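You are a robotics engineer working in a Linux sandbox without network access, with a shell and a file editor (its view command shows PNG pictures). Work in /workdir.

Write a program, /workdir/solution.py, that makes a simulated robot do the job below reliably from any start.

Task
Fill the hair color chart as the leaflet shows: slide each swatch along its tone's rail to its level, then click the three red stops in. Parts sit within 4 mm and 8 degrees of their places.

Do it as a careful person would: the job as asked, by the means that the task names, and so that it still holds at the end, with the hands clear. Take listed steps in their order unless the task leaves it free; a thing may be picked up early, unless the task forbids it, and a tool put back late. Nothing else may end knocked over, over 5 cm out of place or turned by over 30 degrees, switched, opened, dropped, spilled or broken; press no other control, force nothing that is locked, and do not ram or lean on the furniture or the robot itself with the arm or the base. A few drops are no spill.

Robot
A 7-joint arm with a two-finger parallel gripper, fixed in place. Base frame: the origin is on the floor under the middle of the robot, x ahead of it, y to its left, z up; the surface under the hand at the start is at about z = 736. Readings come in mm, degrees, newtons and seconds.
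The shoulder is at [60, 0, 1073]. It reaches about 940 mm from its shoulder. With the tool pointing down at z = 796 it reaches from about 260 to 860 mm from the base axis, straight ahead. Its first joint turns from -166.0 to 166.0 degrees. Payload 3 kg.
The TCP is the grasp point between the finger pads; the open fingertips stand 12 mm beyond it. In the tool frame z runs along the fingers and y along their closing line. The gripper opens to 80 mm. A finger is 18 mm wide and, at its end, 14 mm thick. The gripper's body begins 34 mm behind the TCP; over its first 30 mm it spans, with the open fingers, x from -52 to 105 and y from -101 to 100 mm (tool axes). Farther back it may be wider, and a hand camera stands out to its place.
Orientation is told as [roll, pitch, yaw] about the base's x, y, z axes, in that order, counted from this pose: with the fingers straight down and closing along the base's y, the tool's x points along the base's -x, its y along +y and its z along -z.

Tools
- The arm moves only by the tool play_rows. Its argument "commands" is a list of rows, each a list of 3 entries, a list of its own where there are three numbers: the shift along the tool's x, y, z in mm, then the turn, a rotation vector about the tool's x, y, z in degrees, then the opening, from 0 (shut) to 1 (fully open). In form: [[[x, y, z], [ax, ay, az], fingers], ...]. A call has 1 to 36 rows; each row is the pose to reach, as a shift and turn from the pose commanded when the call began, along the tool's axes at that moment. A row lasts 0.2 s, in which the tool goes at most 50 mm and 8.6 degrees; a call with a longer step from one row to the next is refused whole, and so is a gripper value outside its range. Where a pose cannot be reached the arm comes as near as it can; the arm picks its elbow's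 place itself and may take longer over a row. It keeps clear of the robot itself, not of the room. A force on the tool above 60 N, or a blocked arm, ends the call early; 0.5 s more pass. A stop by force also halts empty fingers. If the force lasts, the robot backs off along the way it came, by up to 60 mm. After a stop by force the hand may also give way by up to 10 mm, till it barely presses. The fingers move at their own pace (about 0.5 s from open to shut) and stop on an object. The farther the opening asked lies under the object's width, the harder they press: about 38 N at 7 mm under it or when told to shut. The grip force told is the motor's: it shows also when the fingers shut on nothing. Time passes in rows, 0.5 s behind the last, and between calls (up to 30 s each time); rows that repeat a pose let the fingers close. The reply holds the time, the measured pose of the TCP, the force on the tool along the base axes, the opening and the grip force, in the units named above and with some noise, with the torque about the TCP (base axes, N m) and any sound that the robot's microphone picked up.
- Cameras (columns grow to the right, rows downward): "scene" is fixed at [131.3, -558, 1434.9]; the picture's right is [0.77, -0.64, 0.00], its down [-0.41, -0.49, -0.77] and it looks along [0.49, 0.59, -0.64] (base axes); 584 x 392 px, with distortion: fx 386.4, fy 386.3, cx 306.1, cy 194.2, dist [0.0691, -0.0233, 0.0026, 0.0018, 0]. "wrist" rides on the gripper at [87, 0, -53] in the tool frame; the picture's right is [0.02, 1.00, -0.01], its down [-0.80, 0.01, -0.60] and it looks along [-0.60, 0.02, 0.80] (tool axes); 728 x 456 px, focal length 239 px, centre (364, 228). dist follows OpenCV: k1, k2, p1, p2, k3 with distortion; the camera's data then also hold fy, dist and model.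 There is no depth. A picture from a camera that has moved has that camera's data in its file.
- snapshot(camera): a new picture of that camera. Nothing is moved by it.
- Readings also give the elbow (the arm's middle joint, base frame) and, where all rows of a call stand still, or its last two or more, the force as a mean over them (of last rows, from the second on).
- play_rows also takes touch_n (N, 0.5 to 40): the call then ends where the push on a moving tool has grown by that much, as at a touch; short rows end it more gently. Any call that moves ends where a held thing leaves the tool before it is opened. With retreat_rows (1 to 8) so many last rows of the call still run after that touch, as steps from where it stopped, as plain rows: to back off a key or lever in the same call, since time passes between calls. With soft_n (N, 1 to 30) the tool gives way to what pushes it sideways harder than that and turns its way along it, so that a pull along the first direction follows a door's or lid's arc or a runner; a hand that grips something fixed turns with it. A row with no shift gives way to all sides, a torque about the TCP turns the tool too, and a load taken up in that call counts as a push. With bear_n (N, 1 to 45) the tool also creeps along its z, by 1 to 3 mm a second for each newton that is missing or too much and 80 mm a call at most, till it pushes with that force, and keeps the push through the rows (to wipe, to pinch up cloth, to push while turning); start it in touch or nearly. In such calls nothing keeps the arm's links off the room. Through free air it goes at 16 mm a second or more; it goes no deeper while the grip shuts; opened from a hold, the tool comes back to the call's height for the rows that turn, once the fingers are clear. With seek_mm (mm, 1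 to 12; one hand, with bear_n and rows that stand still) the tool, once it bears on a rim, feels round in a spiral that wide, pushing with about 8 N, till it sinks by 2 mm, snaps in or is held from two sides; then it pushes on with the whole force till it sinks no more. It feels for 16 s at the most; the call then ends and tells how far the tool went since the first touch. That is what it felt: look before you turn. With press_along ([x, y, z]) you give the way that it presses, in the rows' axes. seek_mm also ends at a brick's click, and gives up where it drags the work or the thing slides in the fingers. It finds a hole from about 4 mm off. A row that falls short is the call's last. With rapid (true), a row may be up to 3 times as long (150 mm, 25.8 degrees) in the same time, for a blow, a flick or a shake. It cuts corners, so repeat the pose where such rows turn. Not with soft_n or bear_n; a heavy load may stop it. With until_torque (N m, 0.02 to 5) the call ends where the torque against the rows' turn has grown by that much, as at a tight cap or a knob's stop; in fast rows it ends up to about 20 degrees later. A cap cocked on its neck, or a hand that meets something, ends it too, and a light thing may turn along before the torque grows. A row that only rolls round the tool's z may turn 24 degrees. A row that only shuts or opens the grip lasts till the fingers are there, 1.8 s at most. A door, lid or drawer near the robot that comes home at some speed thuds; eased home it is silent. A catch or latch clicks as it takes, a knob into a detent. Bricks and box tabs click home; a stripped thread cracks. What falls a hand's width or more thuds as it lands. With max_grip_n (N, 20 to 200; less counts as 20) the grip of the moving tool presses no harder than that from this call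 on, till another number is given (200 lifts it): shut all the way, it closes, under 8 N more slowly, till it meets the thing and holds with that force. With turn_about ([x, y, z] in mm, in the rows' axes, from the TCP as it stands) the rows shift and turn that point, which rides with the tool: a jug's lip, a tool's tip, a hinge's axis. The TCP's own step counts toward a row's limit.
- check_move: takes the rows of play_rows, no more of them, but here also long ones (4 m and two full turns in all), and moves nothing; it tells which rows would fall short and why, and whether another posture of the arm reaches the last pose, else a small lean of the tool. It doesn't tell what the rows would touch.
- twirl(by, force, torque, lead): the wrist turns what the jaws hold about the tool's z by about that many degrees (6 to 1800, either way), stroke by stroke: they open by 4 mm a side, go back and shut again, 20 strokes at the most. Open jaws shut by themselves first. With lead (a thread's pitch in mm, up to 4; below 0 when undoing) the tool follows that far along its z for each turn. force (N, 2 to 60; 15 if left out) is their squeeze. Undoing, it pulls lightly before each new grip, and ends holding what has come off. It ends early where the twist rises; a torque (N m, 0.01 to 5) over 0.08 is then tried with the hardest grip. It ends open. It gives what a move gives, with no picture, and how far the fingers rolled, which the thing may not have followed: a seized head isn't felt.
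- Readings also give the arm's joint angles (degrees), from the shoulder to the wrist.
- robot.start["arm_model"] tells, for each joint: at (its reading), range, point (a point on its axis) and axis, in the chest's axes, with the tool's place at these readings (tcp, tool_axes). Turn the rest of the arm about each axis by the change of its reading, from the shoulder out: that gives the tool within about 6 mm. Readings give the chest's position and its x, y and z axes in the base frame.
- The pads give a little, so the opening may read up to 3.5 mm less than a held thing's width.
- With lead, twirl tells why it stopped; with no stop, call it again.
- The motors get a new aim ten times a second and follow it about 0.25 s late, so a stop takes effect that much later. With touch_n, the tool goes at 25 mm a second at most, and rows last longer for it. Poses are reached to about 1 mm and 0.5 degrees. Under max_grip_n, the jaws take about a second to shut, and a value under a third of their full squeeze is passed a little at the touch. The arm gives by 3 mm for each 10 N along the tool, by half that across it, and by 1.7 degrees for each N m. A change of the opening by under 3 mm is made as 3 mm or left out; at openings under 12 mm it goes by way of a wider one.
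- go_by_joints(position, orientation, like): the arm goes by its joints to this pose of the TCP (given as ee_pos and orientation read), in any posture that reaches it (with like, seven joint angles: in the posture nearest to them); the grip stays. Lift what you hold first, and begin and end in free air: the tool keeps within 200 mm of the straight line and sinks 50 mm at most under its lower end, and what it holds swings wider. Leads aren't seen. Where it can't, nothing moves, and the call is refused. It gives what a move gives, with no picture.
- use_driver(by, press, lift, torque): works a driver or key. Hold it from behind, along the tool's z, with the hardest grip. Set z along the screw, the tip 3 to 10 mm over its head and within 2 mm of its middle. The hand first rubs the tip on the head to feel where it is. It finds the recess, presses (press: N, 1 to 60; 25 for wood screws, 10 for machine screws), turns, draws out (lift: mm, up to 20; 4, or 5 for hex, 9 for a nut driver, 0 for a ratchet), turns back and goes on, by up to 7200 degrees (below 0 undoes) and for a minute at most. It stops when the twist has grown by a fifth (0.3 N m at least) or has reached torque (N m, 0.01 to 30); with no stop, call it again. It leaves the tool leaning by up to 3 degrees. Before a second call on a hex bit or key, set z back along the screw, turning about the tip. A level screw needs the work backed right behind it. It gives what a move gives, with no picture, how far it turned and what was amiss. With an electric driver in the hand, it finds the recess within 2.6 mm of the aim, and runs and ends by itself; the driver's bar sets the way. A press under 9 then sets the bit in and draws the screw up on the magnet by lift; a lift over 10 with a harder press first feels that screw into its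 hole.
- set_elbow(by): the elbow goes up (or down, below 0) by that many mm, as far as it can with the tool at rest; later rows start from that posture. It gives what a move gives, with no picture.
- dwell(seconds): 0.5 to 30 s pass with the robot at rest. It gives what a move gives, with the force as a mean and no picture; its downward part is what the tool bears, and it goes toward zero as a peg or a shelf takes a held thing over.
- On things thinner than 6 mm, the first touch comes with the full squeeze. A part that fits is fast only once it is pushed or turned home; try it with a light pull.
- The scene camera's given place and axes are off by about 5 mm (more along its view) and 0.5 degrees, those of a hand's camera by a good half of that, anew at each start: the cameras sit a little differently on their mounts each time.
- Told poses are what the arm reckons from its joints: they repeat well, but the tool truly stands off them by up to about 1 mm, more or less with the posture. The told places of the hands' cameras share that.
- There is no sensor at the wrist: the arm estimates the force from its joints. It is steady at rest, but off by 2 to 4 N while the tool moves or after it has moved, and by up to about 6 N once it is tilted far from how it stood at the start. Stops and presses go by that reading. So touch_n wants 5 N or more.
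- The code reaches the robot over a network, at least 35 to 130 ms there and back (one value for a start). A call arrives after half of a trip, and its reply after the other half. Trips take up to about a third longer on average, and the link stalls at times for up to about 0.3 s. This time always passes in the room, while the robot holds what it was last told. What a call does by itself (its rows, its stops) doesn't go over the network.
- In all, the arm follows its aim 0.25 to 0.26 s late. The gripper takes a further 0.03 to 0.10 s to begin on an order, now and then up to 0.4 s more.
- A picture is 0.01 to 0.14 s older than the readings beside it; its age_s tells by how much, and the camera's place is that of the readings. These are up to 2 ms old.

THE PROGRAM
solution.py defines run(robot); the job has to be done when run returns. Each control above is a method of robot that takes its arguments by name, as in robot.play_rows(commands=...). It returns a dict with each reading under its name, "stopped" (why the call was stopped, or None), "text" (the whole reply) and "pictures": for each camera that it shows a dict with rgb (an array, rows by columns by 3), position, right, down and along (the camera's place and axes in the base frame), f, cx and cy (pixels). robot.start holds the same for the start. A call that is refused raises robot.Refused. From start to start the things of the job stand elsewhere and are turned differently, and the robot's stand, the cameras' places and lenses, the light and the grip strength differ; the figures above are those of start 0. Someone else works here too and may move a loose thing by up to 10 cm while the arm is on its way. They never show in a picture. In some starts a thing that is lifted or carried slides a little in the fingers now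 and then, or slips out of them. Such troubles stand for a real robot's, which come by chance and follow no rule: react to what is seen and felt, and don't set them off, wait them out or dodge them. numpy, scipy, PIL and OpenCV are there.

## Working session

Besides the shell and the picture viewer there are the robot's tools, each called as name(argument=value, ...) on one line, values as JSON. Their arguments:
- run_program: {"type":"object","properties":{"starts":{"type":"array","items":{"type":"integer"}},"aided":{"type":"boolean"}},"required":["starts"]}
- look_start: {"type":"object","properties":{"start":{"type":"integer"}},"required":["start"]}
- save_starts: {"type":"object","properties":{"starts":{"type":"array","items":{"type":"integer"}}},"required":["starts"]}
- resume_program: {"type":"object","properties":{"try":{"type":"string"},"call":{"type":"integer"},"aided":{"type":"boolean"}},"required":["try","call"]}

Start 0 reads:
time: 0.0
ee_pos: [429.0, 235.2, 983.3]
orientation: [0.0, -0.2, 0.1]
ft_force: [0.0, 0.0, 0.1]
torque: [-0.01, 0.0, 0.0]
gripper_width: 80.0
gripper_force: 0.2
joint angles: [32.4, -11.7, 0.2, 146.0, -0.1, 45.5, 32.5]
elbow: [74.1, 9.1, 1399.0]
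chest position: [-0.2, 0.1, 1073.0]
chest axes: [[1.0, -0.0004, 0.0], [0.0004, 1.0, 0.0], [0.0, 0.0, 1.0]]
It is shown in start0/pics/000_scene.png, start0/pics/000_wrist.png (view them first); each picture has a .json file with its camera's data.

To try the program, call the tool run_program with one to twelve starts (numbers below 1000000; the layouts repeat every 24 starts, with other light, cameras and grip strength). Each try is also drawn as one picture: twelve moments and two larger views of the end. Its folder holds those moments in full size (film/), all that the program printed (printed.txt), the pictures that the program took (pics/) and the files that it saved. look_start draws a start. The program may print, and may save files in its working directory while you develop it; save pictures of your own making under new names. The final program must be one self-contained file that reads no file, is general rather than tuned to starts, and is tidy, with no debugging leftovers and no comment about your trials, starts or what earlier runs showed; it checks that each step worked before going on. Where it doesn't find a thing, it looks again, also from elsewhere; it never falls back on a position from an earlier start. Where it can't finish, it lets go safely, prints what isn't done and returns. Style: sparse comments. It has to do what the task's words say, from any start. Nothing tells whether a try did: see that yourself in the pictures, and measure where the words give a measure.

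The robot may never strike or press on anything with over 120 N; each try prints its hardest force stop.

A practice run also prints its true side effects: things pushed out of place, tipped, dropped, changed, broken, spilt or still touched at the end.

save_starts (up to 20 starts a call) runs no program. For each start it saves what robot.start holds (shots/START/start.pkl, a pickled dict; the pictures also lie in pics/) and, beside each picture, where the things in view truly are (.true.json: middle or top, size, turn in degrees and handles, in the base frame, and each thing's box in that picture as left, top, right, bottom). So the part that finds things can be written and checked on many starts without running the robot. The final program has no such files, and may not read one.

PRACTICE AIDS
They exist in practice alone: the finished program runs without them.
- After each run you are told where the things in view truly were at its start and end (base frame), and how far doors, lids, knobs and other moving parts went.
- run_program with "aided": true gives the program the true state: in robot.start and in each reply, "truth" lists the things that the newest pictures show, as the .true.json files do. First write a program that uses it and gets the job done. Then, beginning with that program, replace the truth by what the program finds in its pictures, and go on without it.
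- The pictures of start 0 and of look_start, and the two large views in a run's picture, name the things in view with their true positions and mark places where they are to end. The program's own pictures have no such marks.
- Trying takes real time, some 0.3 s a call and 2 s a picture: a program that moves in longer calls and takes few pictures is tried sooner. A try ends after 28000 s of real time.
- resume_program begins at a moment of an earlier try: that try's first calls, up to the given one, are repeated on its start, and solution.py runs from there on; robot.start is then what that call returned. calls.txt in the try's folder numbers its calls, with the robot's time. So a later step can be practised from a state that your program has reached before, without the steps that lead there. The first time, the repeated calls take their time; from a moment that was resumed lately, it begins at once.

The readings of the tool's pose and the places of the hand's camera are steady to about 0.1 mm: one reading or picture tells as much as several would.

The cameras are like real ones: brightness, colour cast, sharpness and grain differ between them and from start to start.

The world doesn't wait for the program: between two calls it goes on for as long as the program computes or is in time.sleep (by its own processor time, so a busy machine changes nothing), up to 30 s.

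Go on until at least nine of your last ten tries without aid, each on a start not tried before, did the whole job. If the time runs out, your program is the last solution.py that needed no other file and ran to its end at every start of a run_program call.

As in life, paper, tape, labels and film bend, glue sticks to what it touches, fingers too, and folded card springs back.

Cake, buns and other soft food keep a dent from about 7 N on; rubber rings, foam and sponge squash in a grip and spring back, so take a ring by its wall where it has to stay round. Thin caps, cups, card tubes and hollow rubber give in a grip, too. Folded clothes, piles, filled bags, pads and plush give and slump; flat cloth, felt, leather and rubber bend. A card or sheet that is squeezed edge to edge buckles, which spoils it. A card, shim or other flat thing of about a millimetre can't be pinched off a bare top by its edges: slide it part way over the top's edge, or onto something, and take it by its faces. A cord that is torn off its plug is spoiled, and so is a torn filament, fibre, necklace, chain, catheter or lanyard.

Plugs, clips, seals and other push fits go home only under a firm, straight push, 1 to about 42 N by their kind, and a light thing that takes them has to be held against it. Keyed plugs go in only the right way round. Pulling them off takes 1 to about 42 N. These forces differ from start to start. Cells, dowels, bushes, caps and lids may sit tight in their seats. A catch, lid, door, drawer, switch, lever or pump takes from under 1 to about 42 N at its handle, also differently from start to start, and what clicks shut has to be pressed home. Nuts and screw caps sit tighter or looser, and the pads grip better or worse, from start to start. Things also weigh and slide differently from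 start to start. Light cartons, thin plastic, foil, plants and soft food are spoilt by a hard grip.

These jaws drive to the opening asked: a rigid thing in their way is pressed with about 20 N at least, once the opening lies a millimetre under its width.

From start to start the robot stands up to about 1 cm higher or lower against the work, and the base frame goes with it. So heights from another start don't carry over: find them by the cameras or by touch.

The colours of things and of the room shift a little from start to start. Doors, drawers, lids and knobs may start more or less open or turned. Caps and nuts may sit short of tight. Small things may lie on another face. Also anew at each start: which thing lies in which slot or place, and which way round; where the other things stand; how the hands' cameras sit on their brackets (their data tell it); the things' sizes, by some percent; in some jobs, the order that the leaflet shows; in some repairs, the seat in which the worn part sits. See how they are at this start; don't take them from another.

```bash
cd /workdir; ls -laR . | head -50; cat start0/pics/*.json
```

```text
.:
total 16
drwxr-xr-x  4 agent agent 4096 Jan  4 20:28 .
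drwxr-xr-x 22 root  root  4096 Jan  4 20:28 ..
drwxr-xr-x  2 agent agent 4096 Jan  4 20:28 pics
drwxr-xr-x  3 agent agent 4096 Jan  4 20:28 start0

./pics:
total 8
drwxr-xr-x 2 agent agent 4096 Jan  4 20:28 .
drwxr-xr-x 4 agent agent 4096 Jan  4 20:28 ..

./start0:
total 12
drwxr-xr-x 3 agent agent 4096 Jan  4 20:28 .
drwxr-xr-x 4 agent agent 4096 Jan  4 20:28 ..
drwxr-xr-x 2 agent agent 4096 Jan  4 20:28 pics

./start0/pics:
total 856
drwxr-xr-x 2 agent agent   4096 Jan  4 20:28 .
drwxr-xr-x 3 agent agent   4096 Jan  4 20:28 ..
-rw-r--r-- 1 agent agent    274 Jan  1  1970 000_scene.json
-rw-r--r-- 1 agent agent 379591 Jan  1  1970 000_scene.png
-rw-r--r-- 1 agent agent    196 Jan  1  1970 000_wrist.json
-rw-r--r-- 1 agent agent 478220 Jan  1  1970 000_wrist.png
{"position": [131.3, -558.0, 1434.9], "right": [0.7725, -0.635, 0.0], "down": [-0.4055, -0.4934, -0.7695], "along": [0.4886, 0.5945, -0.6386], "f": 386.4, "cx": 306.1, "cy": 194.2, "fy": 386.3, "dist": [0.0691, -0.0233, 0.0026, 0.0018, 0], "model": "radial", "age_s": 0.043}{"position": [342.1, 234.7, 1037.1], "right": [-0.0232, 0.9997, 0.0083], "down": [0.7953, 0.0135, 0.6062], "along": [0.6059, 0.0207, -0.7953], "f": 239.4, "cx": 364.0, "cy": 228.0, "age_s": 0.035}
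```

View /workdir/start0/pics/000_scene.png

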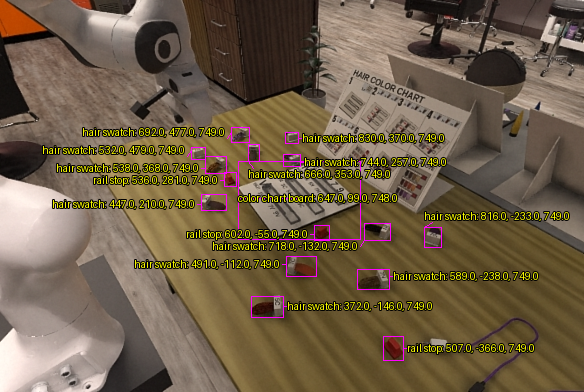

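View /workdir/start0/pics/000_wrist.png

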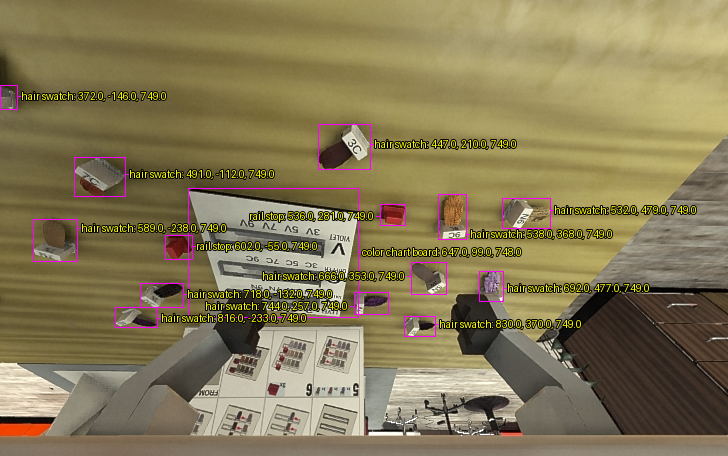

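save_starts(starts=[0,1,2,3,4,5,6,7,8,9,10,11,12,13,14,15,16,17,18,19])

```text
shots/0: start.pkl, pics/000_scene.true.json, pics/000_wrist.true.json
shots/1: start.pkl, pics/000_scene.true.json, pics/000_wrist.true.json
shots/2: start.pkl, pics/000_scene.true.json, pics/000_wrist.true.json
shots/3: start.pkl, pics/000_scene.true.json, pics/000_wrist.true.json
shots/4: start.pkl, pics/000_scene.true.json, pics/000_wrist.true.json
shots/5: start.pkl, pics/000_scene.true.json, pics/000_wrist.true.json
shots/6: start.pkl, pics/000_scene.true.json, pics/000_wrist.true.json
shots/7: start.pkl, pics/000_scene.true.json, pics/000_wrist.true.json
shots/8: start.pkl, pics/000_scene.true.json, pics/000_wrist.true.json
shots/9: start.pkl, pics/000_scene.true.json, pics/000_wrist.true.json
shots/10: start.pkl, pics/000_scene.true.json, pics/000_wrist.true.json
shots/11: start.pkl, pics/000_scene.true.json, pics/000_wrist.true.json
shots/12: start.pkl, pics/000_scene.true.json, pics/000_wrist.true.json
shots/13: start.pkl, pics/000_scene.true.json, pics/000_wrist.true.json
shots/14: start.pkl, pics/000_scene.true.json, pics/000_wrist.true.json
shots/15: start.pkl, pics/000_scene.true.json, pics/000_wrist.true.json
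shots/16: start.pkl, pics/000_scene.true.json, pics/000_wrist.true.json
shots/17: start.pkl, pics/000_scene.true.json, pics/000_wrist.true.json
shots/18: start.pkl, pics/000_scene.true.json, pics/000_wrist.true.json
shots/19: start.pkl, pics/000_scene.true.json, pics/000_wrist.true.json
```

look_start(start=1)

```text
time: 0.0
ee_pos: [461.3, 198.9, 1077.5]
orientation: [0.0, -0.1, 0.0]
ft_force: [0.0, -0.2, 0.3]
torque: [0.02, 0.0, 0.01]
gripper_width: 80.0
gripper_force: 0.1
joint angles: [25.6, -17.4, 0.7, 136.6, 0.2, 60.7, 26.2]
elbow: [45.1, -6.1, 1398.9]
chest position: [-0.2, 0.0, 1072.8]
chest axes: [[1.0, 0.0001, 0.0], [-0.0001, 1.0, 0.0], [0.0, 0.0, 1.0]]
pictures: runs/002_start1/pics/000_scene.png, runs/002_start1/pics/000_wrist.png
```

```bash
cd /workdir; ls . shots/0 shots/0/pics runs/*; cat shots/0/pics/000_scene.true.json; nproc; free -g; python3 -c "
import pickle
s=pickle.load(open('shots/0/start.pkl','rb'))
for k,v in s.items():
    if k=='pictures':
        for c,p in v.items(): print(c,{a:(b if a!='rgb' else b.shape) for a,b in p.items()})
    else: print(k,v)
"; pip list 2>/dev/null
```

```text
.:
pics
runs
shots
start0

runs/002_start1:
pics

shots/0:
pics
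start.pkl

shots/0/pics:
000_scene.json
000_scene.png
000_scene.true.json
000_wrist.json
000_wrist.png
000_wrist.true.json
{"time_s": 0.0, "things": [{"name": "color chart board", "centre": [647.0, 99.0, 748.0], "size": [230.0, 260.0, 24.0], "yaw": -99.0, "tilt": 0, "foot_top_z": [736.0, 760.0], "box": [238, 161, 360, 239]}, {"name": "hair swatch", "centre": [718.0, -132.0, 749.0], "size": [32.0, 65.0, 26.0], "yaw": -159.0, "tilt": 0, "foot_top_z": [736.0, 762.0], "box": [364, 223, 390, 240]}, {"name": "hair swatch", "centre": [447.0, 210.0, 749.0], "size": [32.0, 65.0, 26.0], "yaw": 36.0, "tilt": 0, "foot_top_z": [736.0, 762.0], "box": [201, 194, 226, 210]}, {"name": "hair swatch", "centre": [830.0, 370.0, 749.0], "size": [32.0, 65.0, 26.0], "yaw": 163.0, "tilt": 0, "foot_top_z": [736.0, 762.0], "box": [285, 132, 298, 143]}, {"name": "hair swatch", "centre": [666.0, 353.0, 749.0], "size": [32.0, 65.0, 26.0], "yaw": -40.0, "tilt": 0, "foot_top_z": [736.0, 762.0], "box": [248, 144, 259, 161]}, {"name": "hair swatch", "centre": [372.0, -146.0, 749.0], "size": [32.0, 65.0, 26.0], "yaw": -124.0, "tilt": 0, "foot_top_z": [736.0, 762.0], "box": [251, 296, 283, 317]}, {"name": "hair swatch", "centre": [816.0, -233.0, 749.0], "size": [32.0, 65.0, 26.0], "yaw": 115.0, "tilt": 0, "foot_top_z": [736.0, 762.0], "box": [424, 227, 441, 247]}, {"name": "hair swatch", "centre": [589.0, -238.0, 749.0], "size": [32.0, 65.0, 26.0], "yaw": -116.0, "tilt": 0, "foot_top_z": [736.0, 762.0], "box": [357, 269, 389, 289]}, {"name": "hair swatch", "centre": [491.0, -112.0, 749.0], "size": [32.0, 65.0, 26.0], "yaw": 36.0, "tilt": 0, "foot_top_z": [736.0, 762.0], "box": [286, 256, 316, 276]}, {"name": "hair swatch", "centre": [744.0, 257.0, 749.0], "size": [32.0, 65.0, 26.0], "yaw": 177.0, "tilt": 0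, "foot_top_z": [736.0, 762.0], "box": [283, 154, 300, 166]}, {"name": "hair swatch", "centre": [532.0, 479.0, 749.0], "size": [32.0, 65.0, 26.0], "yaw": 171.0, "tilt": 0, "foot_top_z": [736.0, 762.0], "box": [191, 147, 205, 159]}, {"name": "hair swatch", "centre": [538.0, 368.0, 749.0], "size": [32.0, 65.0, 26.0], "yaw": -84.0, "tilt": 0, "foot_top_z": [736.0, 762.0], "box": [205, 156, 226, 173]}, {"name": "hair swatch", "centre": [692.0, 477.0, 749.0], "size": [32.0, 65.0, 26.0], "yaw": -80.0, "tilt": 0, "foot_top_z": [736.0, 762.0], "box": [231, 127, 249, 142]}, {"name": "rail stop", "centre": [507.0, -366.0, 749.0], "size": [32.0, 22.0, 26.0], "yaw": 83.0, "tilt": 0, "foot_top_z": [736.0, 762.0], "box": [383, 336, 403, 360]}, {"name": "rail stop", "centre": [536.0, 281.0, 749.0], "size": [32.0, 22.0, 26.0], "yaw": 82.0, "tilt": 0, "foot_top_z": [736.0, 762.0], "box": [224, 172, 236, 186]}, {"name": "rail stop", "centre": [602.0, -55.0, 749.0], "size": [32.0, 22.0, 26.0], "yaw": 0.0, "tilt": 0, "foot_top_z": [736.0, 762.0], "box": [314, 225, 329, 240]}]}2
               total        used        free      shared  buff/cache   available
Mem:               3           0           3           0           0           3
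Swap:              0           0           0
stopped None
text time: 0.0
ee_pos: [429.0, 235.2, 983.3]
orientation: [0.0, -0.2, 0.1]
ft_force: [0.0, 0.0, 0.1]
torque: [-0.01, 0.0, 0.0]
gripper_width: 80.0
gripper_force: 0.2
joint angles: [32.4, -11.7, 0.2, 146.0, -0.1, 45.5, 32.5]
elbow: [74.1, 9.1, 1399.0]
chest position: [-0.2, 0.1, 1073.0]
chest axes: [[1.0, -0.0004, 0.0], [0.0004, 1.0, 0.0], [0.0, 0.0, 1.0]]
time 0.0
ee_pos [429.0, 235.2, 983.3]
orientation [0.0, -0.2, 0.1]
ft_force [0.0, 0.0, 0.1]
torque [-0.01, 0.0, 0.0]
gripper_width 80.0
gripper_force 0.2
joint angles [32.4, -11.7, 0.2, 146.0, -0.1, 45.5, 32.5]
elbow [74.1, 9.1, 1399.0]
chest position [-0.2, 0.1, 1073.0]
chest axes [[1.0, -0.0004, 0.0], [0.0004, 1.0, 0.0], [0.0, 0.0, 1.0]]
scene {'position': array([ 131.3, -558. , 1434.9]), 'right': array([ 0.7725, -0.635 ,  0.    ]), 'down': array([-0.4055, -0.4934, -0.7695]), 'along': array([ 0.4886,  0.5945, -0.6386]), 'f': 386.4, 'cx': 306.1, 'cy': 194.2, 'fy': 386.3, 'dist': array([ 0.0691, -0.0233,  0.0026,  0.0018,  0.    ]), 'model': 'radial', 'age_s': 0.043, 'rgb': (392, 584, 3)}
wrist {'position': array([ 342.1,  234.7, 1037.1]), 'right': array([-0.0232,  0.9997,  0.0083]), 'down': array([0.7953, 0.0135, 0.6062]), 'along': array([ 0.6059,  0.0207, -0.7953]), 'f': 239.4, 'cx': 364.0, 'cy': 228.0, 'age_s': 0.035, 'rgb': (456, 728, 3)}
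arm_model {'at': [32.4, -11.69, 0.18, 146.0, -0.09, 45.53, 32.53], 'range': [[-164.0, 164.0], [-99.0, 99.0], [-164.0, 164.0], [6.0, 174.0], [-164.0, 164.0], [-33.0, 179.0], [-209.0, 119.0]], 'point': [[60.0, 0.0, 0.0], [60.0, 0.0, 0.0], [6.0, -34.3, 309.4], [74.0, 9.2, 326.2], [354.2, 188.1, 117.0], [354.2, 188.1, 117.0], [428.7, 235.6, 10.2]], 'axis': [[0.0, 0.0, 1.0], [-0.5359, 0.8443, 0.0], [-0.171, -0.1085, 0.9793], [-0.5385, 0.8426, -0.0006], [0.6032, 0.3849, -0.6985], [-0.5394, 0.842, -0.0018], [0.0034, 0.0, -1.0]], 'slides': [False, False, False, False, False, False, False], 'tcp': [429.0, 235.6, -89.8], 'tool_axes': [[-1.0, -0.0021, -0.0034], [-0.0021, 1.0, 0.0], [0.0034, 0.0, -1.0]]}
```

View /workdir/runs/002_start1/pics/000_scene.png

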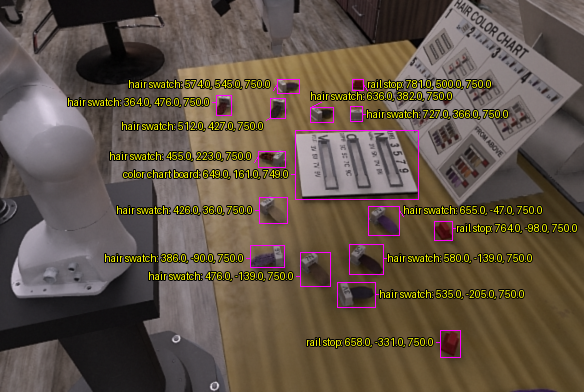

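View /workdir/runs/002_start1/pics/000_wrist.png

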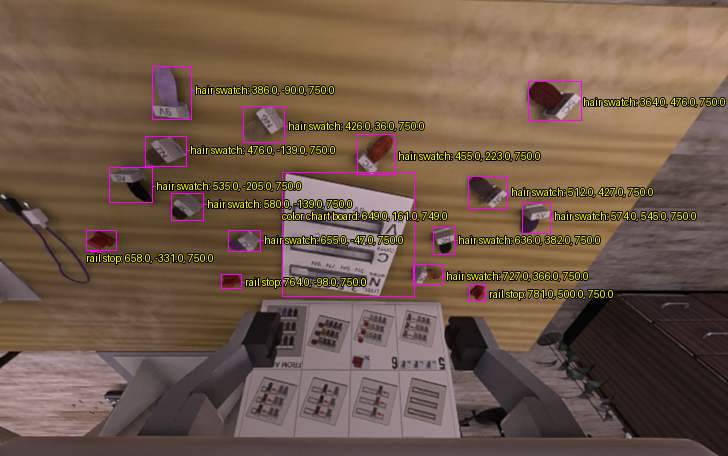

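```bash
cd /workdir; python3 -c "
import json,pickle,numpy as np
for s in range(20):
    d={}
    for c in ['scene','wrist']:
        for t in json.load(open(f'shots/{s}/pics/000_{c}.true.json'))['things']:
            d[tuple(t['centre'])]=t
    st=pickle.load(open(f'shots/{s}/start.pkl','rb'))
    b=[t for t in d.values() if 'board' in t['name']][0]
    sw=[t for t in d.values() if 'swatch' in t['name']]
    sp=[t for t in d.values() if 'stop' in t['name']]
    P=np.array([t['centre'] for t in sw+sp])
    r=np.hypot(P[:,0]-60,P[:,1])
    D=np.linalg.norm(P[:,None]-P[None],axis=2)+np.eye(len(P))*1e4
    print(s,b['centre'],b['size'],b['yaw'],b['foot_top_z'],len(sw),len(sp),len(d),sw[0]['size'],sp[0]['size'],'x',P[:,0].min(),P[:,0].max(),'y',P[:,1].min(),P[:,1].max(),'r',r.min().round(),r.max().round(),'mind',D.min().round(),set(t['tilt'] for t in d.values()), st['ee_pos'],st['pictures']['wrist']['f'])
"; python3 -c "
import cv2,scipy,numpy,sys;print(cv2.__version__,scipy.__version__,numpy.__version__,sys.version)"; python3 -c "import torch"; fc-list | head; find / -name "*.ttf" 2>/dev/null | head; which gcc
```

```text
0 [647.0, 99.0, 748.0] [230.0, 260.0, 24.0] -99.0 [736.0, 760.0] 12 3 16 [32.0, 65.0, 26.0] [32.0, 22.0, 26.0] x 372.0 830.0 y -366.0 479.0 r 344.0 854.0 mind 87.0 {0} [429.0, 235.2, 983.3] 239.4
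1 [649.0, 161.0, 749.0] [237.0, 268.0, 25.0] -99.0 [737.0, 762.0] 12 3 16 [33.0, 67.0, 27.0] [33.0, 23.0, 27.0] x 364.0 781.0 y -331.0 545.0 r 338.0 877.0 mind 80.0 {0} [461.3, 198.9, 1077.5] 224.6
2 [658.0, 30.0, 761.0] [230.0, 260.0, 24.0] -103.0 [749.0, 773.0] 12 3 16 [32.0, 65.0, 26.0] [32.0, 22.0, 26.0] x 396.0 744.0 y -435.0 556.0 r 338.0 846.0 mind 74.0 {0} [300.4, -422.3, 1019.7] 232.4
3 [657.0, -56.0, 746.0] [249.0, 281.0, 26.0] -95.0 [733.0, 759.0] 12 3 16 [35.0, 70.0, 28.0] [35.0, 24.0, 28.0] x 365.0 784.0 y -464.0 362.0 r 351.0 796.0 mind 80.0 {0} [322.1, -362.9, 984.2] 246.0
4 [700.0, 146.0, 744.0] [217.0, 245.0, 23.0] -101.0 [733.0, 755.0] 12 3 16 [30.0, 61.0, 24.0] [30.0, 21.0, 24.0] x 390.0 799.0 y -328.0 464.0 r 330.0 864.0 mind 53.0 {0} [405.7, -100.5, 973.6] 220.9
5 [636.0, -67.0, 747.0] [243.0, 275.0, 25.0] -99.0 [734.0, 760.0] 12 3 16 [34.0, 69.0, 28.0] [34.0, 24.0, 28.0] x 344.0 748.0 y -415.0 367.0 r 374.0 801.0 mind 70.0 {0} [420.4, -10.7, 1072.8] 195.5
6 [644.0, 54.0, 744.0] [221.0, 250.0, 23.0] -76.0 [732.0, 755.0] 12 3 16 [31.0, 62.0, 25.0] [31.0, 22.0, 25.0] x 353.0 839.0 y -327.0 460.0 r 323.0 829.0 mind 78.0 {0} [555.6, 2.8, 971.4] 220.7
7 [663.0, 116.0, 745.0] [232.0, 262.0, 24.0] -101.0 [733.0, 758.0] 12 3 16 [32.0, 66.0, 26.0] [32.0, 23.0, 26.0] x 432.0 750.0 y -268.0 567.0 r 420.0 878.0 mind 75.0 {0} [513.8, -48.3, 1065.6] 201.8
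8 [497.0, 488.0, 760.0] [213.0, 241.0, 22.0] 116.0 [749.0, 771.0] 12 3 16 [30.0, 60.0, 24.0] [30.0, 21.0, 24.0] x 100.0 712.0 y 19.0 752.0 r 356.0 849.0 mind 63.0 {0} [175.9, 358.7, 1008.3] 238.2
9 [523.0, 452.0, 750.0] [230.0, 260.0, 24.0] -44.0 [737.0, 762.0] 12 3 16 [32.0, 65.0, 26.0] [32.0, 22.0, 26.0] x 128.0 763.0 y 18.0 760.0 r 436.0 841.0 mind 71.0 {0} [38.1, 456.6, 1023.2] 202.0
10 [463.0, 509.0, 752.0] [239.0, 270.0, 25.0] -32.0 [740.0, 765.0] 12 3 16 [33.0, 68.0, 27.0] [33.0, 23.0, 27.0] x 80.0 801.0 y 62.0 842.0 r 436.0 884.0 mind 83.0 {0} [144.9, 405.8, 978.8] 207.5
11 [581.0, 155.0, 744.0] [218.0, 247.0, 23.0] -177.0 [733.0, 756.0] 12 3 16 [30.0, 62.0, 25.0] [30.0, 21.0, 25.0] x 376.0 796.0 y -273.0 549.0 r 376.0 834.0 mind 75.0 {0} [423.7, -192.3, 1012.2] 207.1
12 [560.0, 128.0, 757.0] [213.0, 241.0, 22.0] -94.0 [746.0, 768.0] 12 3 16 [30.0, 60.0, 24.0] [30.0, 21.0, 24.0] x 368.0 750.0 y -250.0 597.0 r 378.0 783.0 mind 77.0 {0} [434.4, 325.2, 1015.1] 240.9
13 [659.0, -66.0, 748.0] [227.0, 256.0, 24.0] -102.0 [736.0, 760.0] 12 3 16 [32.0, 64.0, 26.0] [32.0, 22.0, 26.0] x 350.0 820.0 y -445.0 437.0 r 331.0 829.0 mind 66.0 {0} [452.2, 163.1, 1061.5] 230.5
14 [440.0, 504.0, 745.0] [213.0, 241.0, 22.0] -44.0 [734.0, 756.0] 12 3 16 [30.0, 60.0, 24.0] [30.0, 21.0, 24.0] x 79.0 701.0 y 86.0 716.0 r 347.0 774.0 mind 80.0 {0} [392.3, 286.4, 1025.2] 231.9
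15 [644.0, 196.0, 752.0] [218.0, 246.0, 23.0] -82.0 [741.0, 763.0] 12 3 16 [30.0, 61.0, 25.0] [30.0, 21.0, 25.0] x 345.0 861.0 y -305.0 560.0 r 372.0 809.0 mind 71.0 {0} [435.3, -72.4, 1036.1] 208.1
16 [655.0, -15.0, 761.0] [231.0, 262.0, 24.0] -98.0 [749.0, 774.0] 12 3 16 [32.0, 65.0, 26.0] [32.0, 23.0, 26.0] x 333.0 748.0 y -507.0 441.0 r 394.0 739.0 mind 72.0 {0, 1} [401.6, 144.1, 987.1] 225.1
17 [475.0, 529.0, 750.0] [221.0, 250.0, 23.0] -59.0 [738.0, 761.0] 12 3 16 [31.0, 62.0, 25.0] [31.0, 21.0, 25.0] x 90.0 793.0 y 113.0 815.0 r 417.0 886.0 mind 75.0 {0} [365.7, 338.8, 1076.3] 219.7
18 [633.0, -33.0, 744.0] [222.0, 251.0, 23.0] 3.0 [732.0, 755.0] 12 3 16 [31.0, 63.0, 25.0] [31.0, 22.0, 25.0] x 357.0 753.0 y -355.0 427.0 r 340.0 769.0 mind 63.0 {0} [375.2, -119.0, 1062.7] 242.4
19 [661.0, 38.0, 753.0] [228.0, 258.0, 24.0] -82.0 [741.0, 765.0] 12 3 16 [32.0, 64.0, 26.0] [32.0, 22.0, 26.0] x 407.0 847.0 y -450.0 425.0 r 356.0 860.0 mind 99.0 {0} [373.4, -228.0, 1061.1] 241.2
4.12.0 1.16.1 2.3.5 3.13.15 (main, Aug  5 2026, 12:25:43) [GCC 15.3.0]
  File "<string>", line 1, in <module>
    import torch
ModuleNotFoundError: No module named 'torch'
bash: fc-list: command not found
which: no gcc in (/usr/local/sbin:/usr/local/bin:/usr/sbin:/usr/bin:/sbin:/bin)
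```

save_starts(starts=[20,21,22,23])

```text
shots/20: start.pkl, pics/000_scene.true.json, pics/000_wrist.true.json
shots/21: start.pkl, pics/000_scene.true.json, pics/000_wrist.true.json
shots/22: start.pkl, pics/000_scene.true.json, pics/000_wrist.true.json
shots/23: start.pkl, pics/000_scene.true.json, pics/000_wrist.true.json
```

```bash
cd /workdir; mkdir -p v; python3 -c "
import pickle,numpy as np,cv2
for cam in ['scene','wrist']:
  for k,ss in enumerate([[8,11,18,4],[0,3,9,12]]):
    ims=[pickle.load(open(f'shots/{s}/start.pkl','rb'))['pictures'][cam]['rgb'] for s in ss]
    print([i.shape for i in ims])
    ims=[cv2.resize(i,(876,588),interpolation=cv2.INTER_CUBIC) for i in ims]
    cv2.imwrite(f'v/{cam}{k}.png',np.vstack([np.hstack(ims[:2]),np.hstack(ims[2:])])[:,:,::-1])
import json
for s in range(24):
    st=pickle.load(open(f'shots/{s}/start.pkl','rb'))
    p=st['pictures']['wrist']; q=st['pictures']['scene']
    b=json.load(open(f'shots/{s}/pics/000_scene.true.json'))['things']
    print(s,(p['position']-st['ee_pos']).round(1),p['along'],st['orientation'],p['rgb'].shape,q['position'],q['f'],len(b),b[0]['centre'],b[0]['yaw'])
"
```

```text
[(392, 584, 3), (392, 584, 3), (392, 584, 3), (392, 584, 3)]
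[(392, 584, 3), (392, 584, 3), (392, 584, 3), (392, 584, 3)]
[(456, 728, 3), (456, 728, 3), (456, 728, 3), (456, 728, 3)]
[(456, 728, 3), (456, 728, 3), (456, 728, 3), (456, 728, 3)]
0 [-86.9  -0.5  53.8] [ 0.6059  0.0207 -0.7953] [0.0, -0.2, 0.1] (456, 728, 3) [ 131.3 -558.  1434.9] 386.4 16 [647.0, 99.0, 748.0] -99.0
1 [-94.6  -4.7  52.9] [ 0.5303  0.0291 -0.8474] [0.0, -0.1, 0.0] (456, 728, 3) [ 302.8 -654.1 1492.1] 457.6 16 [649.0, 161.0, 749.0] -99.0
2 [-87.6   4.8  50.1] [ 0.5745 -0.0206 -0.8182] [0.0, 0.0, 0.0] (456, 728, 3) [ 450.3 1234.1 1646.9] 517.8 16 [658.0, 30.0, 761.0] -103.0
3 [-92.6  -2.2  50.5] [ 0.4939 -0.0658 -0.867 ] [0.0, 0.0, -0.1] (456, 728, 3) [ 197.   496.5 1556. ] 440.7 16 [657.0, -56.0, 746.0] -95.0
4 [-90.4  -2.3  51.9] [ 0.5192 -0.0534 -0.853 ] [0.0, 0.1, -0.1] (456, 728, 3) [ 359.5  837.2 1462.7] 480.5 16 [700.0, 146.0, 744.0] -101.0
5 [-91.5   0.3  52.8] [ 0.5398 -0.0154 -0.8416] [0.0, 0.0, -0.1] (456, 728, 3) [  -3.8 -774.7 1775.6] 528.3 16 [636.0, -67.0, 747.0] -99.0
6 [-92.1   1.9  49.4] [ 0.6297 -0.0382 -0.7759] [0.0, 0.0, 0.0] (456, 728, 3) [ 250.6  782.6 1446.6] 428.3 16 [644.0, 54.0, 744.0] -76.0
7 [-87.7  -0.7  50. ] [ 0.5634  0.0193 -0.8259] [0.0, 0.1, -0.1] (456, 728, 3) [ 383.   855.6 1551.9] 357.6 16 [663.0, 116.0, 745.0] -101.0
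8 [-88.    3.   53.6] [ 0.5022 -0.0133 -0.8646] [-0.1, 0.1, 0.0] (456, 728, 3) [ 549.6 -225.6 1630.3] 394.0 16 [497.0, 488.0, 760.0] 116.0
9 [-85.1  -6.9  53.5] [ 0.5132  0.0329 -0.8577] [0.0, 0.0, 0.1] (456, 728, 3) [ 669.1 -662.9 1641.4] 517.9 16 [523.0, 452.0, 750.0] -44.0
10 [-85.7   0.2  48.6] [ 0.5569  0.0555 -0.8287] [0.0, 0.0, 0.1] (456, 728, 3) [ 744.  -386.4 1911.7] 544.3 16 [463.0, 509.0, 752.0] -32.0
11 [-89.4  -3.   51. ] [ 0.5385 -0.0475 -0.8413] [0.1, 0.0, -0.1] (456, 728, 3) [ 132.6  587.  1658.8] 405.4 16 [581.0, 155.0, 744.0] -177.0
12 [-85.6  -3.3  54.2] [ 0.5578 -0.0304 -0.8294] [0.0, 0.0, -0.1] (456, 728, 3) [ 436.5 -585.2 1517.7] 385.0 16 [560.0, 128.0, 757.0] -94.0
13 [-88.6  -5.8  51.3] [ 0.523   0.0333 -0.8517] [0.2, 0.0, -0.2] (456, 728, 3) [ 268.6 -532.6 1721.1] 367.1 16 [659.0, -66.0, 748.0] -102.0
14 [-89.9  -1.1  49.3] [ 0.518  -0.0364 -0.8546] [-0.1, 0.0, -0.1] (456, 728, 3) [-395.9  471.4 1350.7] 435.5 16 [440.0, 504.0, 745.0] -44.0
15 [-93.1  -4.2  51.2] [ 0.541  -0.0066 -0.841 ] [0.0, 0.0, 0.0] (456, 728, 3) [  35.2 1158.7 1543.9] 538.9 16 [644.0, 196.0, 752.0] -82.0
16 [-91.9  -3.3  54.4] [ 0.5393  0.0552 -0.8403] [0.1, 0.0, -0.1] (456, 728, 3) [ 245.2 -686.3 1626. ] 453.1 16 [655.0, -15.0, 761.0] -98.0
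17 [-88.   -0.4  53.2] [ 0.589   0.0077 -0.8081] [0.0, 0.0, -0.1] (456, 728, 3) [-136.   689.5 1654.8] 392.4 16 [475.0, 529.0, 750.0] -59.0
18 [-85.2  -4.1  51.3] [ 0.496   0.0576 -0.8664] [-0.1, 0.2, 0.1] (456, 728, 3) [  59.9  929.3 1818.7] 533.6 16 [633.0, -33.0, 744.0] 3.0
19 [-90.9   0.6  51.2] [ 5.788e-01 -2.000e-04 -8.155e-01] [0.0, 0.0, 0.0] (456, 728, 3) [  74.8  947.  1699.9] 523.1 16 [661.0, 38.0, 753.0] -82.0
20 [-87.1   0.3  49.5] [ 0.5632 -0.0678 -0.8235] [0.0, 0.0, 0.0] (456, 728, 3) [  48.8 -759.8 1809.6] 493.2 16 [646.0, 83.0, 747.0] 97.0
21 [-91.4  -4.4  54.4] [ 0.581  -0.0423 -0.8129] [0.0, 0.0, 0.1] (456, 728, 3) [ 215.9  592.4 1719.2] 382.8 16 [679.0, 78.0, 759.0] -101.0
22 [-88.1  -4.4  54.9] [ 0.5088  0.0281 -0.8604] [0.0, 0.0, 0.1] (456, 728, 3) [ 335.5 -480.1 1537.3] 471.5 16 [458.0, 482.0, 754.0] -35.0
23 [-90.    5.3  53.6] [ 0.5031  0.0456 -0.863 ] [-0.1, 0.0, 0.0] (456, 728, 3) [ -76.4 -720.2 1730.8] 517.9 16 [632.0, 85.0, 756.0] -96.0
```

View /workdir/v/scene0.png

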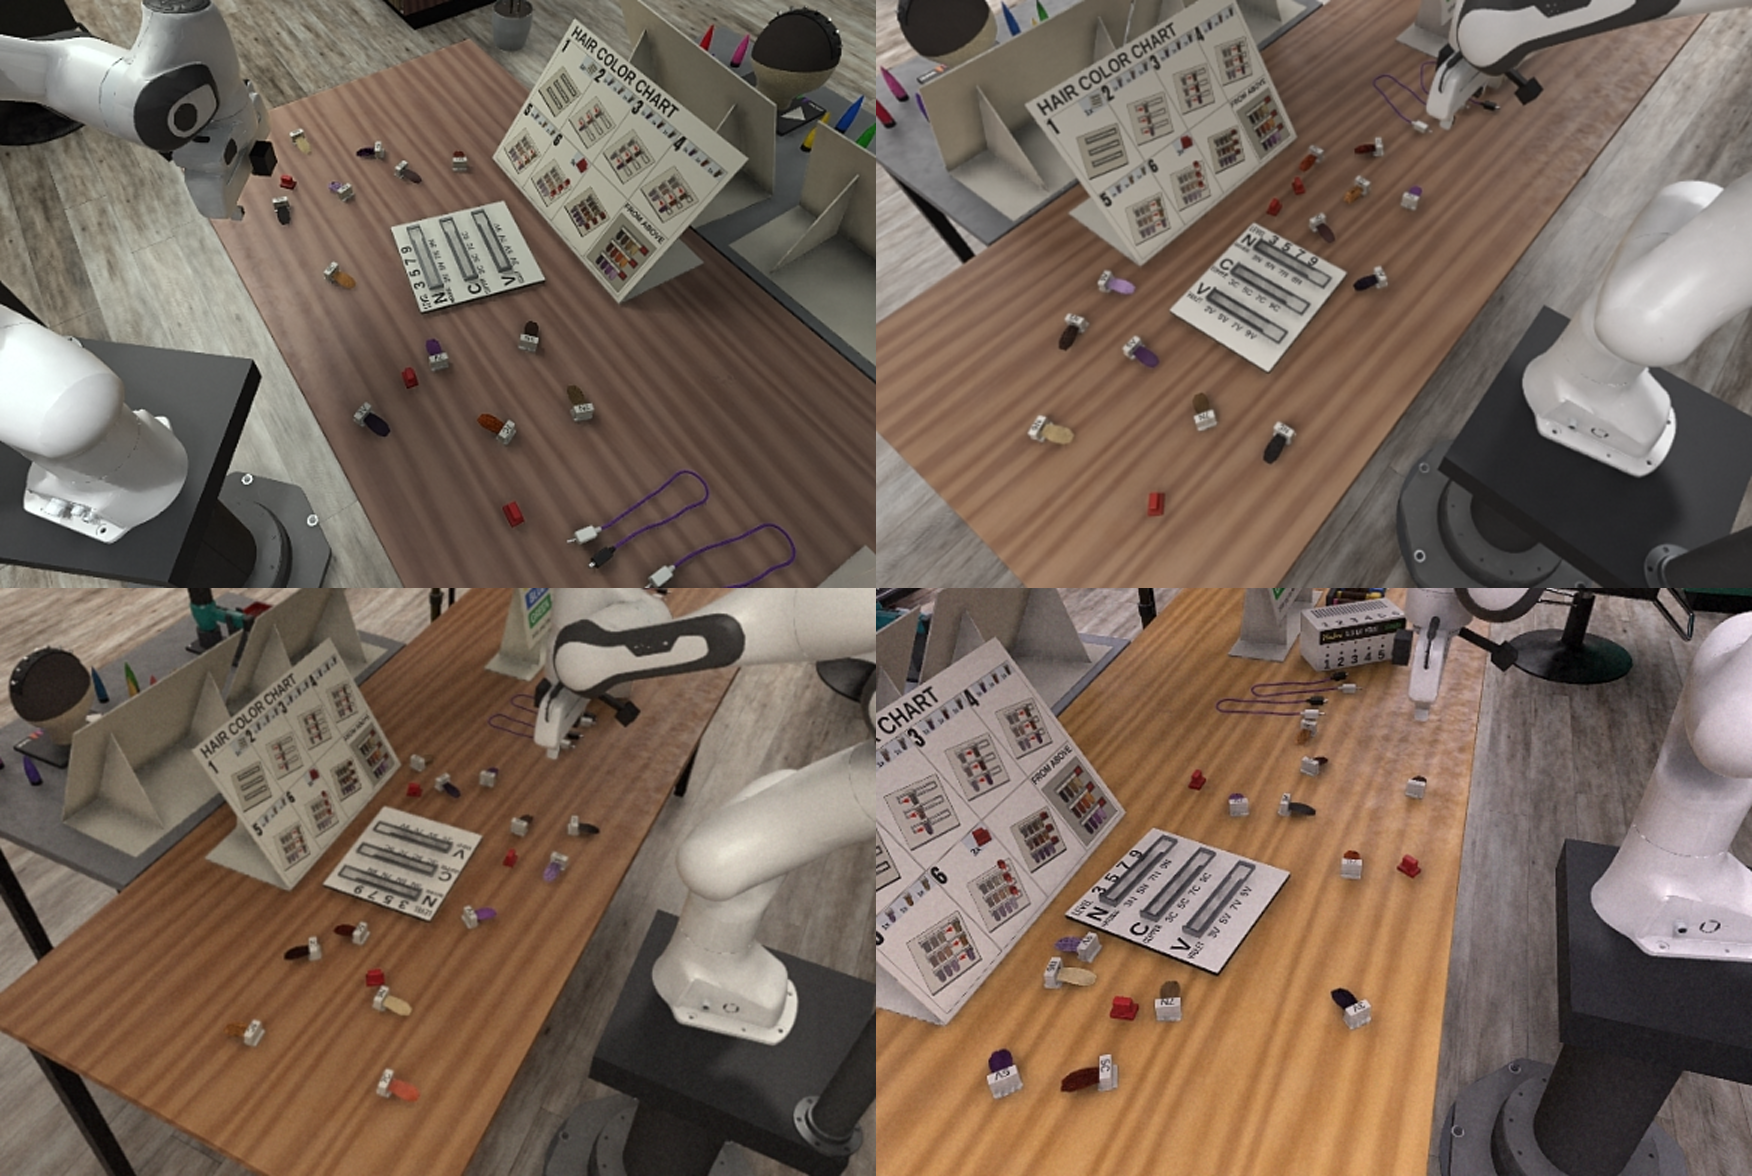

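```bash
cd /workdir; mkdir -p src; cat > src/motion0.py <<'EOF'
import numpy as np, cv2, pickle
from scipy.spatial.transform import Rotation as Rot
R0 = np.diag([-1.0, 1.0, -1.0])
def rpy(r,p,y): return Rot.from_euler('xyz',[r,p,y],degrees=True).as_matrix()@R0
class Arm:
    def __init__(s, robot):
        s.r=robot; s.last=robot.start
        s.p=np.array(s.last['ee_pos']); s.R=rpy(*s.last['orientation']); s.g=min(1,s.last['gripper_width']/80); s.n=0
    def meas(s): return np.array(s.last['ee_pos']), rpy(*s.last['orientation'])
    def rows(s,poses):
        return [[(s.R.T@(p-s.p)).tolist(), Rot.from_matrix(s.R.T@R).as_rotvec(degrees=True).tolist(), float(g)] for p,R,g in poses]
    def move(s,p,R=None,g=None,step=40,hold=0,**kw):
        p=np.array(p,float); R=s.R if R is None else R; g=s.g if g is None else g
        rv=Rot.from_matrix(s.R.T@R).as_rotvec()
        n=int(max(1,np.ceil(np.linalg.norm(p-s.p)/step),np.ceil(np.degrees(np.linalg.norm(rv))/8)))
        poses=[(s.p+(p-s.p)*i/n, s.R@Rot.from_rotvec(rv*i/n).as_matrix(), g) for i in range(1,n+1)]
        poses+=[poses[-1]]*hold
        for i in range(0,len(poses),36):
            ch=poses[i:i+36]
            s.last=s.r.play_rows(commands=s.rows(ch),**kw)
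            s.p,s.R,s.g=ch[-1]
            if s.last['stopped']:
                s.p,s.R=s.meas(); break
        L=s.last
        print('move',p.round(1),'->',L['ee_pos'],L['orientation'],L['ft_force'],L['torque'],L['gripper_width'],L['gripper_force'],L['stopped'],L['joint angles'],list(L['pictures']))
        return s.last
    def snap(s,name,cam='wrist'):
        r=s.r.snapshot(camera=cam)
        pickle.dump(r,open(name+'.pkl','wb'))
        return r
    def cam(s):
        P=s.r.start['pictures']['wrist']; p=np.array(s.r.start['ee_pos']); R=rpy(*s.r.start['orientation'])
        return R.T@(P['position']-p), R.T@np.array([P['right'],P['down'],P['along']]).T
EOF
cat src/motion0.py - > solution.py <<'EOF'
def run(robot):
    a=Arm(robot)
    print(robot.start.get('truth'))
    a.move([600,100,950],rpy(0,0,0)); print(a.last['text']); a.snap('b0')
    a.move([720,90,1000],rpy(0,-10,0)); a.snap('leaf0')
    a.move([800,190,1000],rpy(0,-30,0)); a.snap('leaf1')
    a.move([800,0,1000],rpy(0,-30,0)); a.snap('leaf2')
    a.move([780,0,900],rpy(0,-25,0)); a.snap('leaf3')
    a.move([780,170,900],rpy(0,-25,0)); a.snap('leaf4')
    a.move([700,100,860],rpy(0,25,-9)); a.snap('b1')
    a.move([660,99,800],rpy(0,0,-9)); a.snap('b2')
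    a.move([640,40,790],rpy(0,0,-9)); a.snap('b3')
    a.move([600,60,790],rpy(0,0,81)); a.snap('b4')
    a.move([605,120,790],rpy(0,0,81)); a.snap('b5')
    a.move([470,210,800],rpy(0,0,0)); a.snap('s0')
    a.move([560,281,785],rpy(0,0,0)); a.snap('s1')
    a.move([560,368,785],rpy(0,0,0)); a.snap('s2')
    a.move([500,300,900],rpy(0,0,0))
EOF
```

```text
(no output)
```

run_program(starts=[0], aided=true)

```text
start 0: the program ran to its end; ended at 30 s after 29 calls; force stops 0; side effects: none; picture: runs/004_start0/film.png
truly, at the start (base frame, mm): color chart board middle [647.0, 99.0, 748.0], turned -99.0 degrees; hair swatch middle [718.0, -132.0, 749.0], turned -159.0 degrees; hair swatch middle [447.0, 210.0, 749.0], turned 36.0 degrees; hair swatch middle [830.0, 370.0, 749.0], turned 163.0 degrees; hair swatch middle [666.0, 353.0, 749.0], turned -40.0 degrees; hair swatch middle [372.0, -146.0, 749.0], turned -124.0 degrees; hair swatch middle [816.0, -233.0, 749.0], turned 115.0 degrees; hair swatch middle [589.0, -238.0, 749.0], turned -116.0 degrees; hair swatch middle [491.0, -112.0, 749.0], turned 36.0 degrees; hair swatch middle [744.0, 257.0, 749.0], turned 177.0 degrees; hair swatch middle [532.0, 479.0, 749.0], turned 171.0 degrees; hair swatch middle [538.0, 368.0, 749.0], turned -84.0 degrees; hair swatch middle [692.0, 477.0, 749.0], turned -80.0 degrees; rail stop middle [507.0, -366.0, 749.0], turned 83.0 degrees; rail stop middle [536.0, 281.0, 749.0], turned 82.0 degrees; rail stop middle [602.0, -55.0, 749.0], turned 0.0 degrees
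truly, at the end (base frame, mm): color chart board middle [647.0, 99.0, 748.0], turned -99.0 degrees; hair swatch middle [718.0, -132.0, 749.0], turned -159.0 degrees; hair swatch middle [447.0, 210.0, 749.0], turned 36.0 degrees; hair swatch middle [830.0, 370.0, 749.0], turned 163.0 degrees; hair swatch middle [666.0, 353.0, 749.0], turned -40.0 degrees; hair swatch middle [372.0, -146.0, 749.0], turned -124.0 degrees; hair swatch middle [816.0, -233.0, 749.0], turned 115.0 degrees; hair swatch middle [589.0, -238.0, 749.0], turned -116.0 degrees; hair swatch middle [491.0, -112.0, 749.0], turned 36.0 degrees; hair swatch middle [744.0, 257.0, 749.0], turned 177.0 degrees; hair swatch middle [532.0, 479.0, 749.0], turned 171.0 degrees; hair swatch middle [538.0, 368.0, 749.0], turned -84.0 degrees; hair swatch middle [692.0, 477.0, 749.0], turned -80.0 degrees; rail stop middle [507.0, -366.0, 749.0], turned 83.0 degrees; rail stop middle [536.0, 281.0, 749.0], turned 82.0 degrees; rail stop middle [602.0, -55.0, 749.0], turned 0.0 degrees
126.1, 2.3, 44.5, 9.0]
elbow: [187.9, 33.0, 1372.0]
joints allow a turn about the tool's z of: [110.0, -220.0]
chest position: [-0.2, 0.1, 1073.0]
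chest axes: [[1.0, 0.0, 0.0], [0.0, 1.0, 0.0], [0.0, 0.0, 1.0]]
move [ 720.   90. 1000.] -> [720.3, 90.8, 999.5] [0.2, -9.7, 0.2] [1.3, 0.4, -0.6] [-0.14, 0.2, -0.05] 80.0 0.0 None [17.7, 20.0, -10.5, 105.5, 3.4, 45.2, 5.7] []
move [ 800.  190. 1000.] -> [799.8, 189.9, 999.8] [-0.1, -29.8, 0.0] [-0.2, -0.1, -1.0] [-0.01, 0.06, -0.01] 80.0 0.1 None [26.3, 31.1, -13.0, 96.6, -4.0, 24.4, 20.0] []
move [ 800.    0. 1000.] -> [800.0, 1.4, 1000.0] [-0.2, -29.8, 0.1] [-0.4, -1.5, 0.4] [0.11, 0.19, 0.04] 80.0 0.0 None [5.4, 26.4, -5.6, 103.8, 5.2, 20.2, -3.3] []
move [780.   0. 900.] -> [780.2, -0.3, 899.4] [0.1, -25.2, -0.1] [-0.1, -0.1, 0.7] [0.01, 0.18, 0.08] 80.0 0.0 None [5.5, 33.6, -5.4, 106.5, 8.9, 15.0, -6.3] []
move [780. 170. 900.] -> [780.3, 170.3, 900.0] [0.1, -25.1, -0.1] [-0.1, -0.9, 0.2] [-0.01, 0.1, -0.03] 80.0 0.0 None [26.2, 37.3, -13.6, 101.0, 3.4, 18.4, 14.1] []
move [700. 100. 860.] -> [700.6, 100.8, 859.6] [-0.1, 24.9, -9.0] [0.4, 0.5, -1.7] [0.05, 0.1, 0.02] 80.0 0.0 None [12.4, 47.1, -7.5, 76.9, 11.8, 80.8, 10.7] []
move [660.  99. 800.] -> [660.7, 99.1, 800.3] [0.2, 0.2, -9.1] [-0.6, 1.5, -0.3] [-0.16, 0.07, -0.02] 80.0 0.0 None [18.9, 34.8, -9.4, 113.2, 10.4, 32.9, 11.4] []
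move [640.  40. 790.] -> [640.8, 41.1, 789.7] [0.3, 0.2, -9.0] [0.8, 1.7, -1.2] [-0.21, 0.26, -0.06] 80.0 0.2 None [13.9, 33.0, -9.3, 118.9, 11.2, 29.1, 5.2] []
move [600.  60. 790.] -> [600.2, 61.1, 789.6] [-0.1, 0.1, 81.2] [-0.2, 0.8, -2.7] [-0.15, 0.0, -0.05] 80.0 0.1 None [-2.8, 28.6, 8.3, 127.3, -9.8, 24.6, -67.8] []
move [605. 120. 790.] -> [605.4, 120.1, 790.1] [-0.1, 0.1, 80.9] [0.1, 0.8, 0.0] [-0.14, 0.0, -0.12] 80.0 0.0 None [4.4, 30.1, 7.3, 124.2, -8.7, 26.2, -62.3] []
move [470. 210. 800.] -> [470.5, 210.5, 799.5] [-0.1, -0.2, -0.3] [0.8, -0.2, -1.2] [-0.06, 0.17, -0.11] 80.0 0.1 None [34.8, 18.5, -6.5, 143.9, 6.1, 17.6, 23.2] []
move [560. 281. 785.] -> [559.9, 281.5, 784.5] [-0.1, -0.2, 0.0] [1.0, -0.1, -0.7] [-0.09, 0.13, -0.03] 80.0 0.0 None [35.1, 32.4, -5.3, 120.9, 5.9, 26.9, 25.4] []
move [560. 368. 785.] -> [560.2, 368.3, 785.1] [-0.3, -0.1, -0.1] [-0.5, -0.4, -0.1] [0.05, 0.05, -0.02] 80.0 0.1 None [41.2, 37.8, -4.8, 110.0, 5.0, 32.5, 33.3] []
move [500. 300. 900.] -> [499.9, 300.2, 899.7] [-0.1, -0.2, 0.0] [-0.2, 0.7, -2.1] [-0.11, 0.15, 0.04] 80.0 0.0 None [41.1, 12.4, -6.7, 130.9, 2.1, 36.8, 32.9] []
```

```bash
cd /workdir; ls runs/004_start0 runs/004_start0/pics; head -c 1500 runs/004_start0/printed.txt; echo; cat runs/004_start0/calls.txt | cut -c1-200 | head -8; cat > mont.py <<'EOF'
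import sys,pickle,numpy as np,cv2
def load(f):
    if f.endswith('.pkl'):
        r=pickle.load(open(f,'rb')); return list(r['pictures'].values())[-1]['rgb'][:,:,::-1]
    return cv2.imread(f)
out=sys.argv[1]; sc=float(sys.argv[2]); nc=int(sys.argv[3])
ims=[cv2.resize(load(f)[::-1,::-1].copy(),None,fx=sc,fy=sc,interpolation=cv2.INTER_CUBIC) for f in sys.argv[4:]]
while len(ims)%nc: ims.append(ims[0]*0)
cv2.imwrite(out,np.vstack([np.hstack(ims[i:i+nc]) for i in range(0,len(ims),nc)]))
EOF
d=runs/004_start0; python3 mont.py v/a.png 1.3 2 $d/leaf{1,2,4,3}.pkl; python3 mont.py v/b.png 1.3 2 $d/b{1,3,4,5}.pkl
```

```text
runs/004_start0:
b0.pkl
b1.pkl
b2.pkl
b3.pkl
b4.pkl
b5.pkl
calls.txt
film
film.png
leaf0.pkl
leaf1.pkl
leaf2.pkl
leaf3.pkl
leaf4.pkl
pics
printed.txt
s0.pkl
s1.pkl
s2.pkl
solution.py

runs/004_start0/pics:
000_scene.json
000_scene.png
000_wrist.json
000_wrist.png
002_wrist.json
002_wrist.png
004_wrist.json
004_wrist.png
007_wrist.json
007_wrist.png
009_wrist.json
009_wrist.png
011_wrist.json
011_wrist.png
014_wrist.json
014_wrist.png
016_wrist.json
016_wrist.png
018_wrist.json
018_wrist.png
021_wrist.json
021_wrist.png
023_wrist.json
023_wrist.png
025_wrist.json
025_wrist.png
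028_wrist.json
028_wrist.png
030_wrist.json
030_wrist.png
032_wrist.json
032_wrist.png
[{'name': 'color chart board', 'centre': [647.0, 99.0, 748.0], 'size': [230.0, 260.0, 24.0], 'yaw': -99.0, 'tilt': 0, 'foot_top_z': [736.0, 760.0]}, {'name': 'hair swatch', 'centre': [718.0, -132.0, 749.0], 'size': [32.0, 65.0, 26.0], 'yaw': -159.0, 'tilt': 0, 'foot_top_z': [736.0, 762.0]}, {'name': 'hair swatch', 'centre': [447.0, 210.0, 749.0], 'size': [32.0, 65.0, 26.0], 'yaw': 36.0, 'tilt': 0, 'foot_top_z': [736.0, 762.0]}, {'name': 'hair swatch', 'centre': [830.0, 370.0, 749.0], 'size': [32.0, 65.0, 26.0], 'yaw': 163.0, 'tilt': 0, 'foot_top_z': [736.0, 762.0]}, {'name': 'hair swatch', 'centre': [666.0, 353.0, 749.0], 'size': [32.0, 65.0, 26.0], 'yaw': -40.0, 'tilt': 0, 'foot_top_z': [736.0, 762.0]}, {'name': 'hair swatch', 'centre': [372.0, -146.0, 749.0], 'size': [32.0, 65.0, 26.0], 'yaw': -124.0, 'tilt': 0, 'foot_top_z': [736.0, 762.0]}, {'name': 'hair swatch', 'centre': [816.0, -233.0, 749.0], 'size': [32.0, 65.0, 26.0], 'yaw': 115.0, 'tilt': 0, 'foot_top_z': [736.0, 762.0]}, {'name': 'hair swatch', 'centre': [589.0, -238.0, 749.0], 'size': [32.0, 65.0, 26.0], 'yaw': -116.0, 'tilt': 0, 'foot_top_z': [736.0, 762.0]}, {'name': 'hair swatch', 'centre': [491.0, -112.0, 749.0], 'size': [32.0, 65.0, 26.0], 'yaw': 36.0, 'tilt': 0, 'foot_top_z': [736.0, 762.0]}, {'name': 'hair swatch', 'centre': [744.0, 257.0, 749.0], 'size': [32.0, 65.0, 26.0], 'yaw': 177.0, 'tilt': 0, 'foot_top_z': [736.0, 762.0]}, {'name': 'hair swatch', 'centre': [532.0, 479.0, 749.0], 'size': [32.0, 65.0
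1 2.5 s play_rows
2 2.6 s snapshot
3 4.0 s play_rows
4 4.1 s snapshot
5 6.2 s play_rows
6 6.3 s snapshot
7 8.6 s play_rows
8 8.7 s snapshot
```

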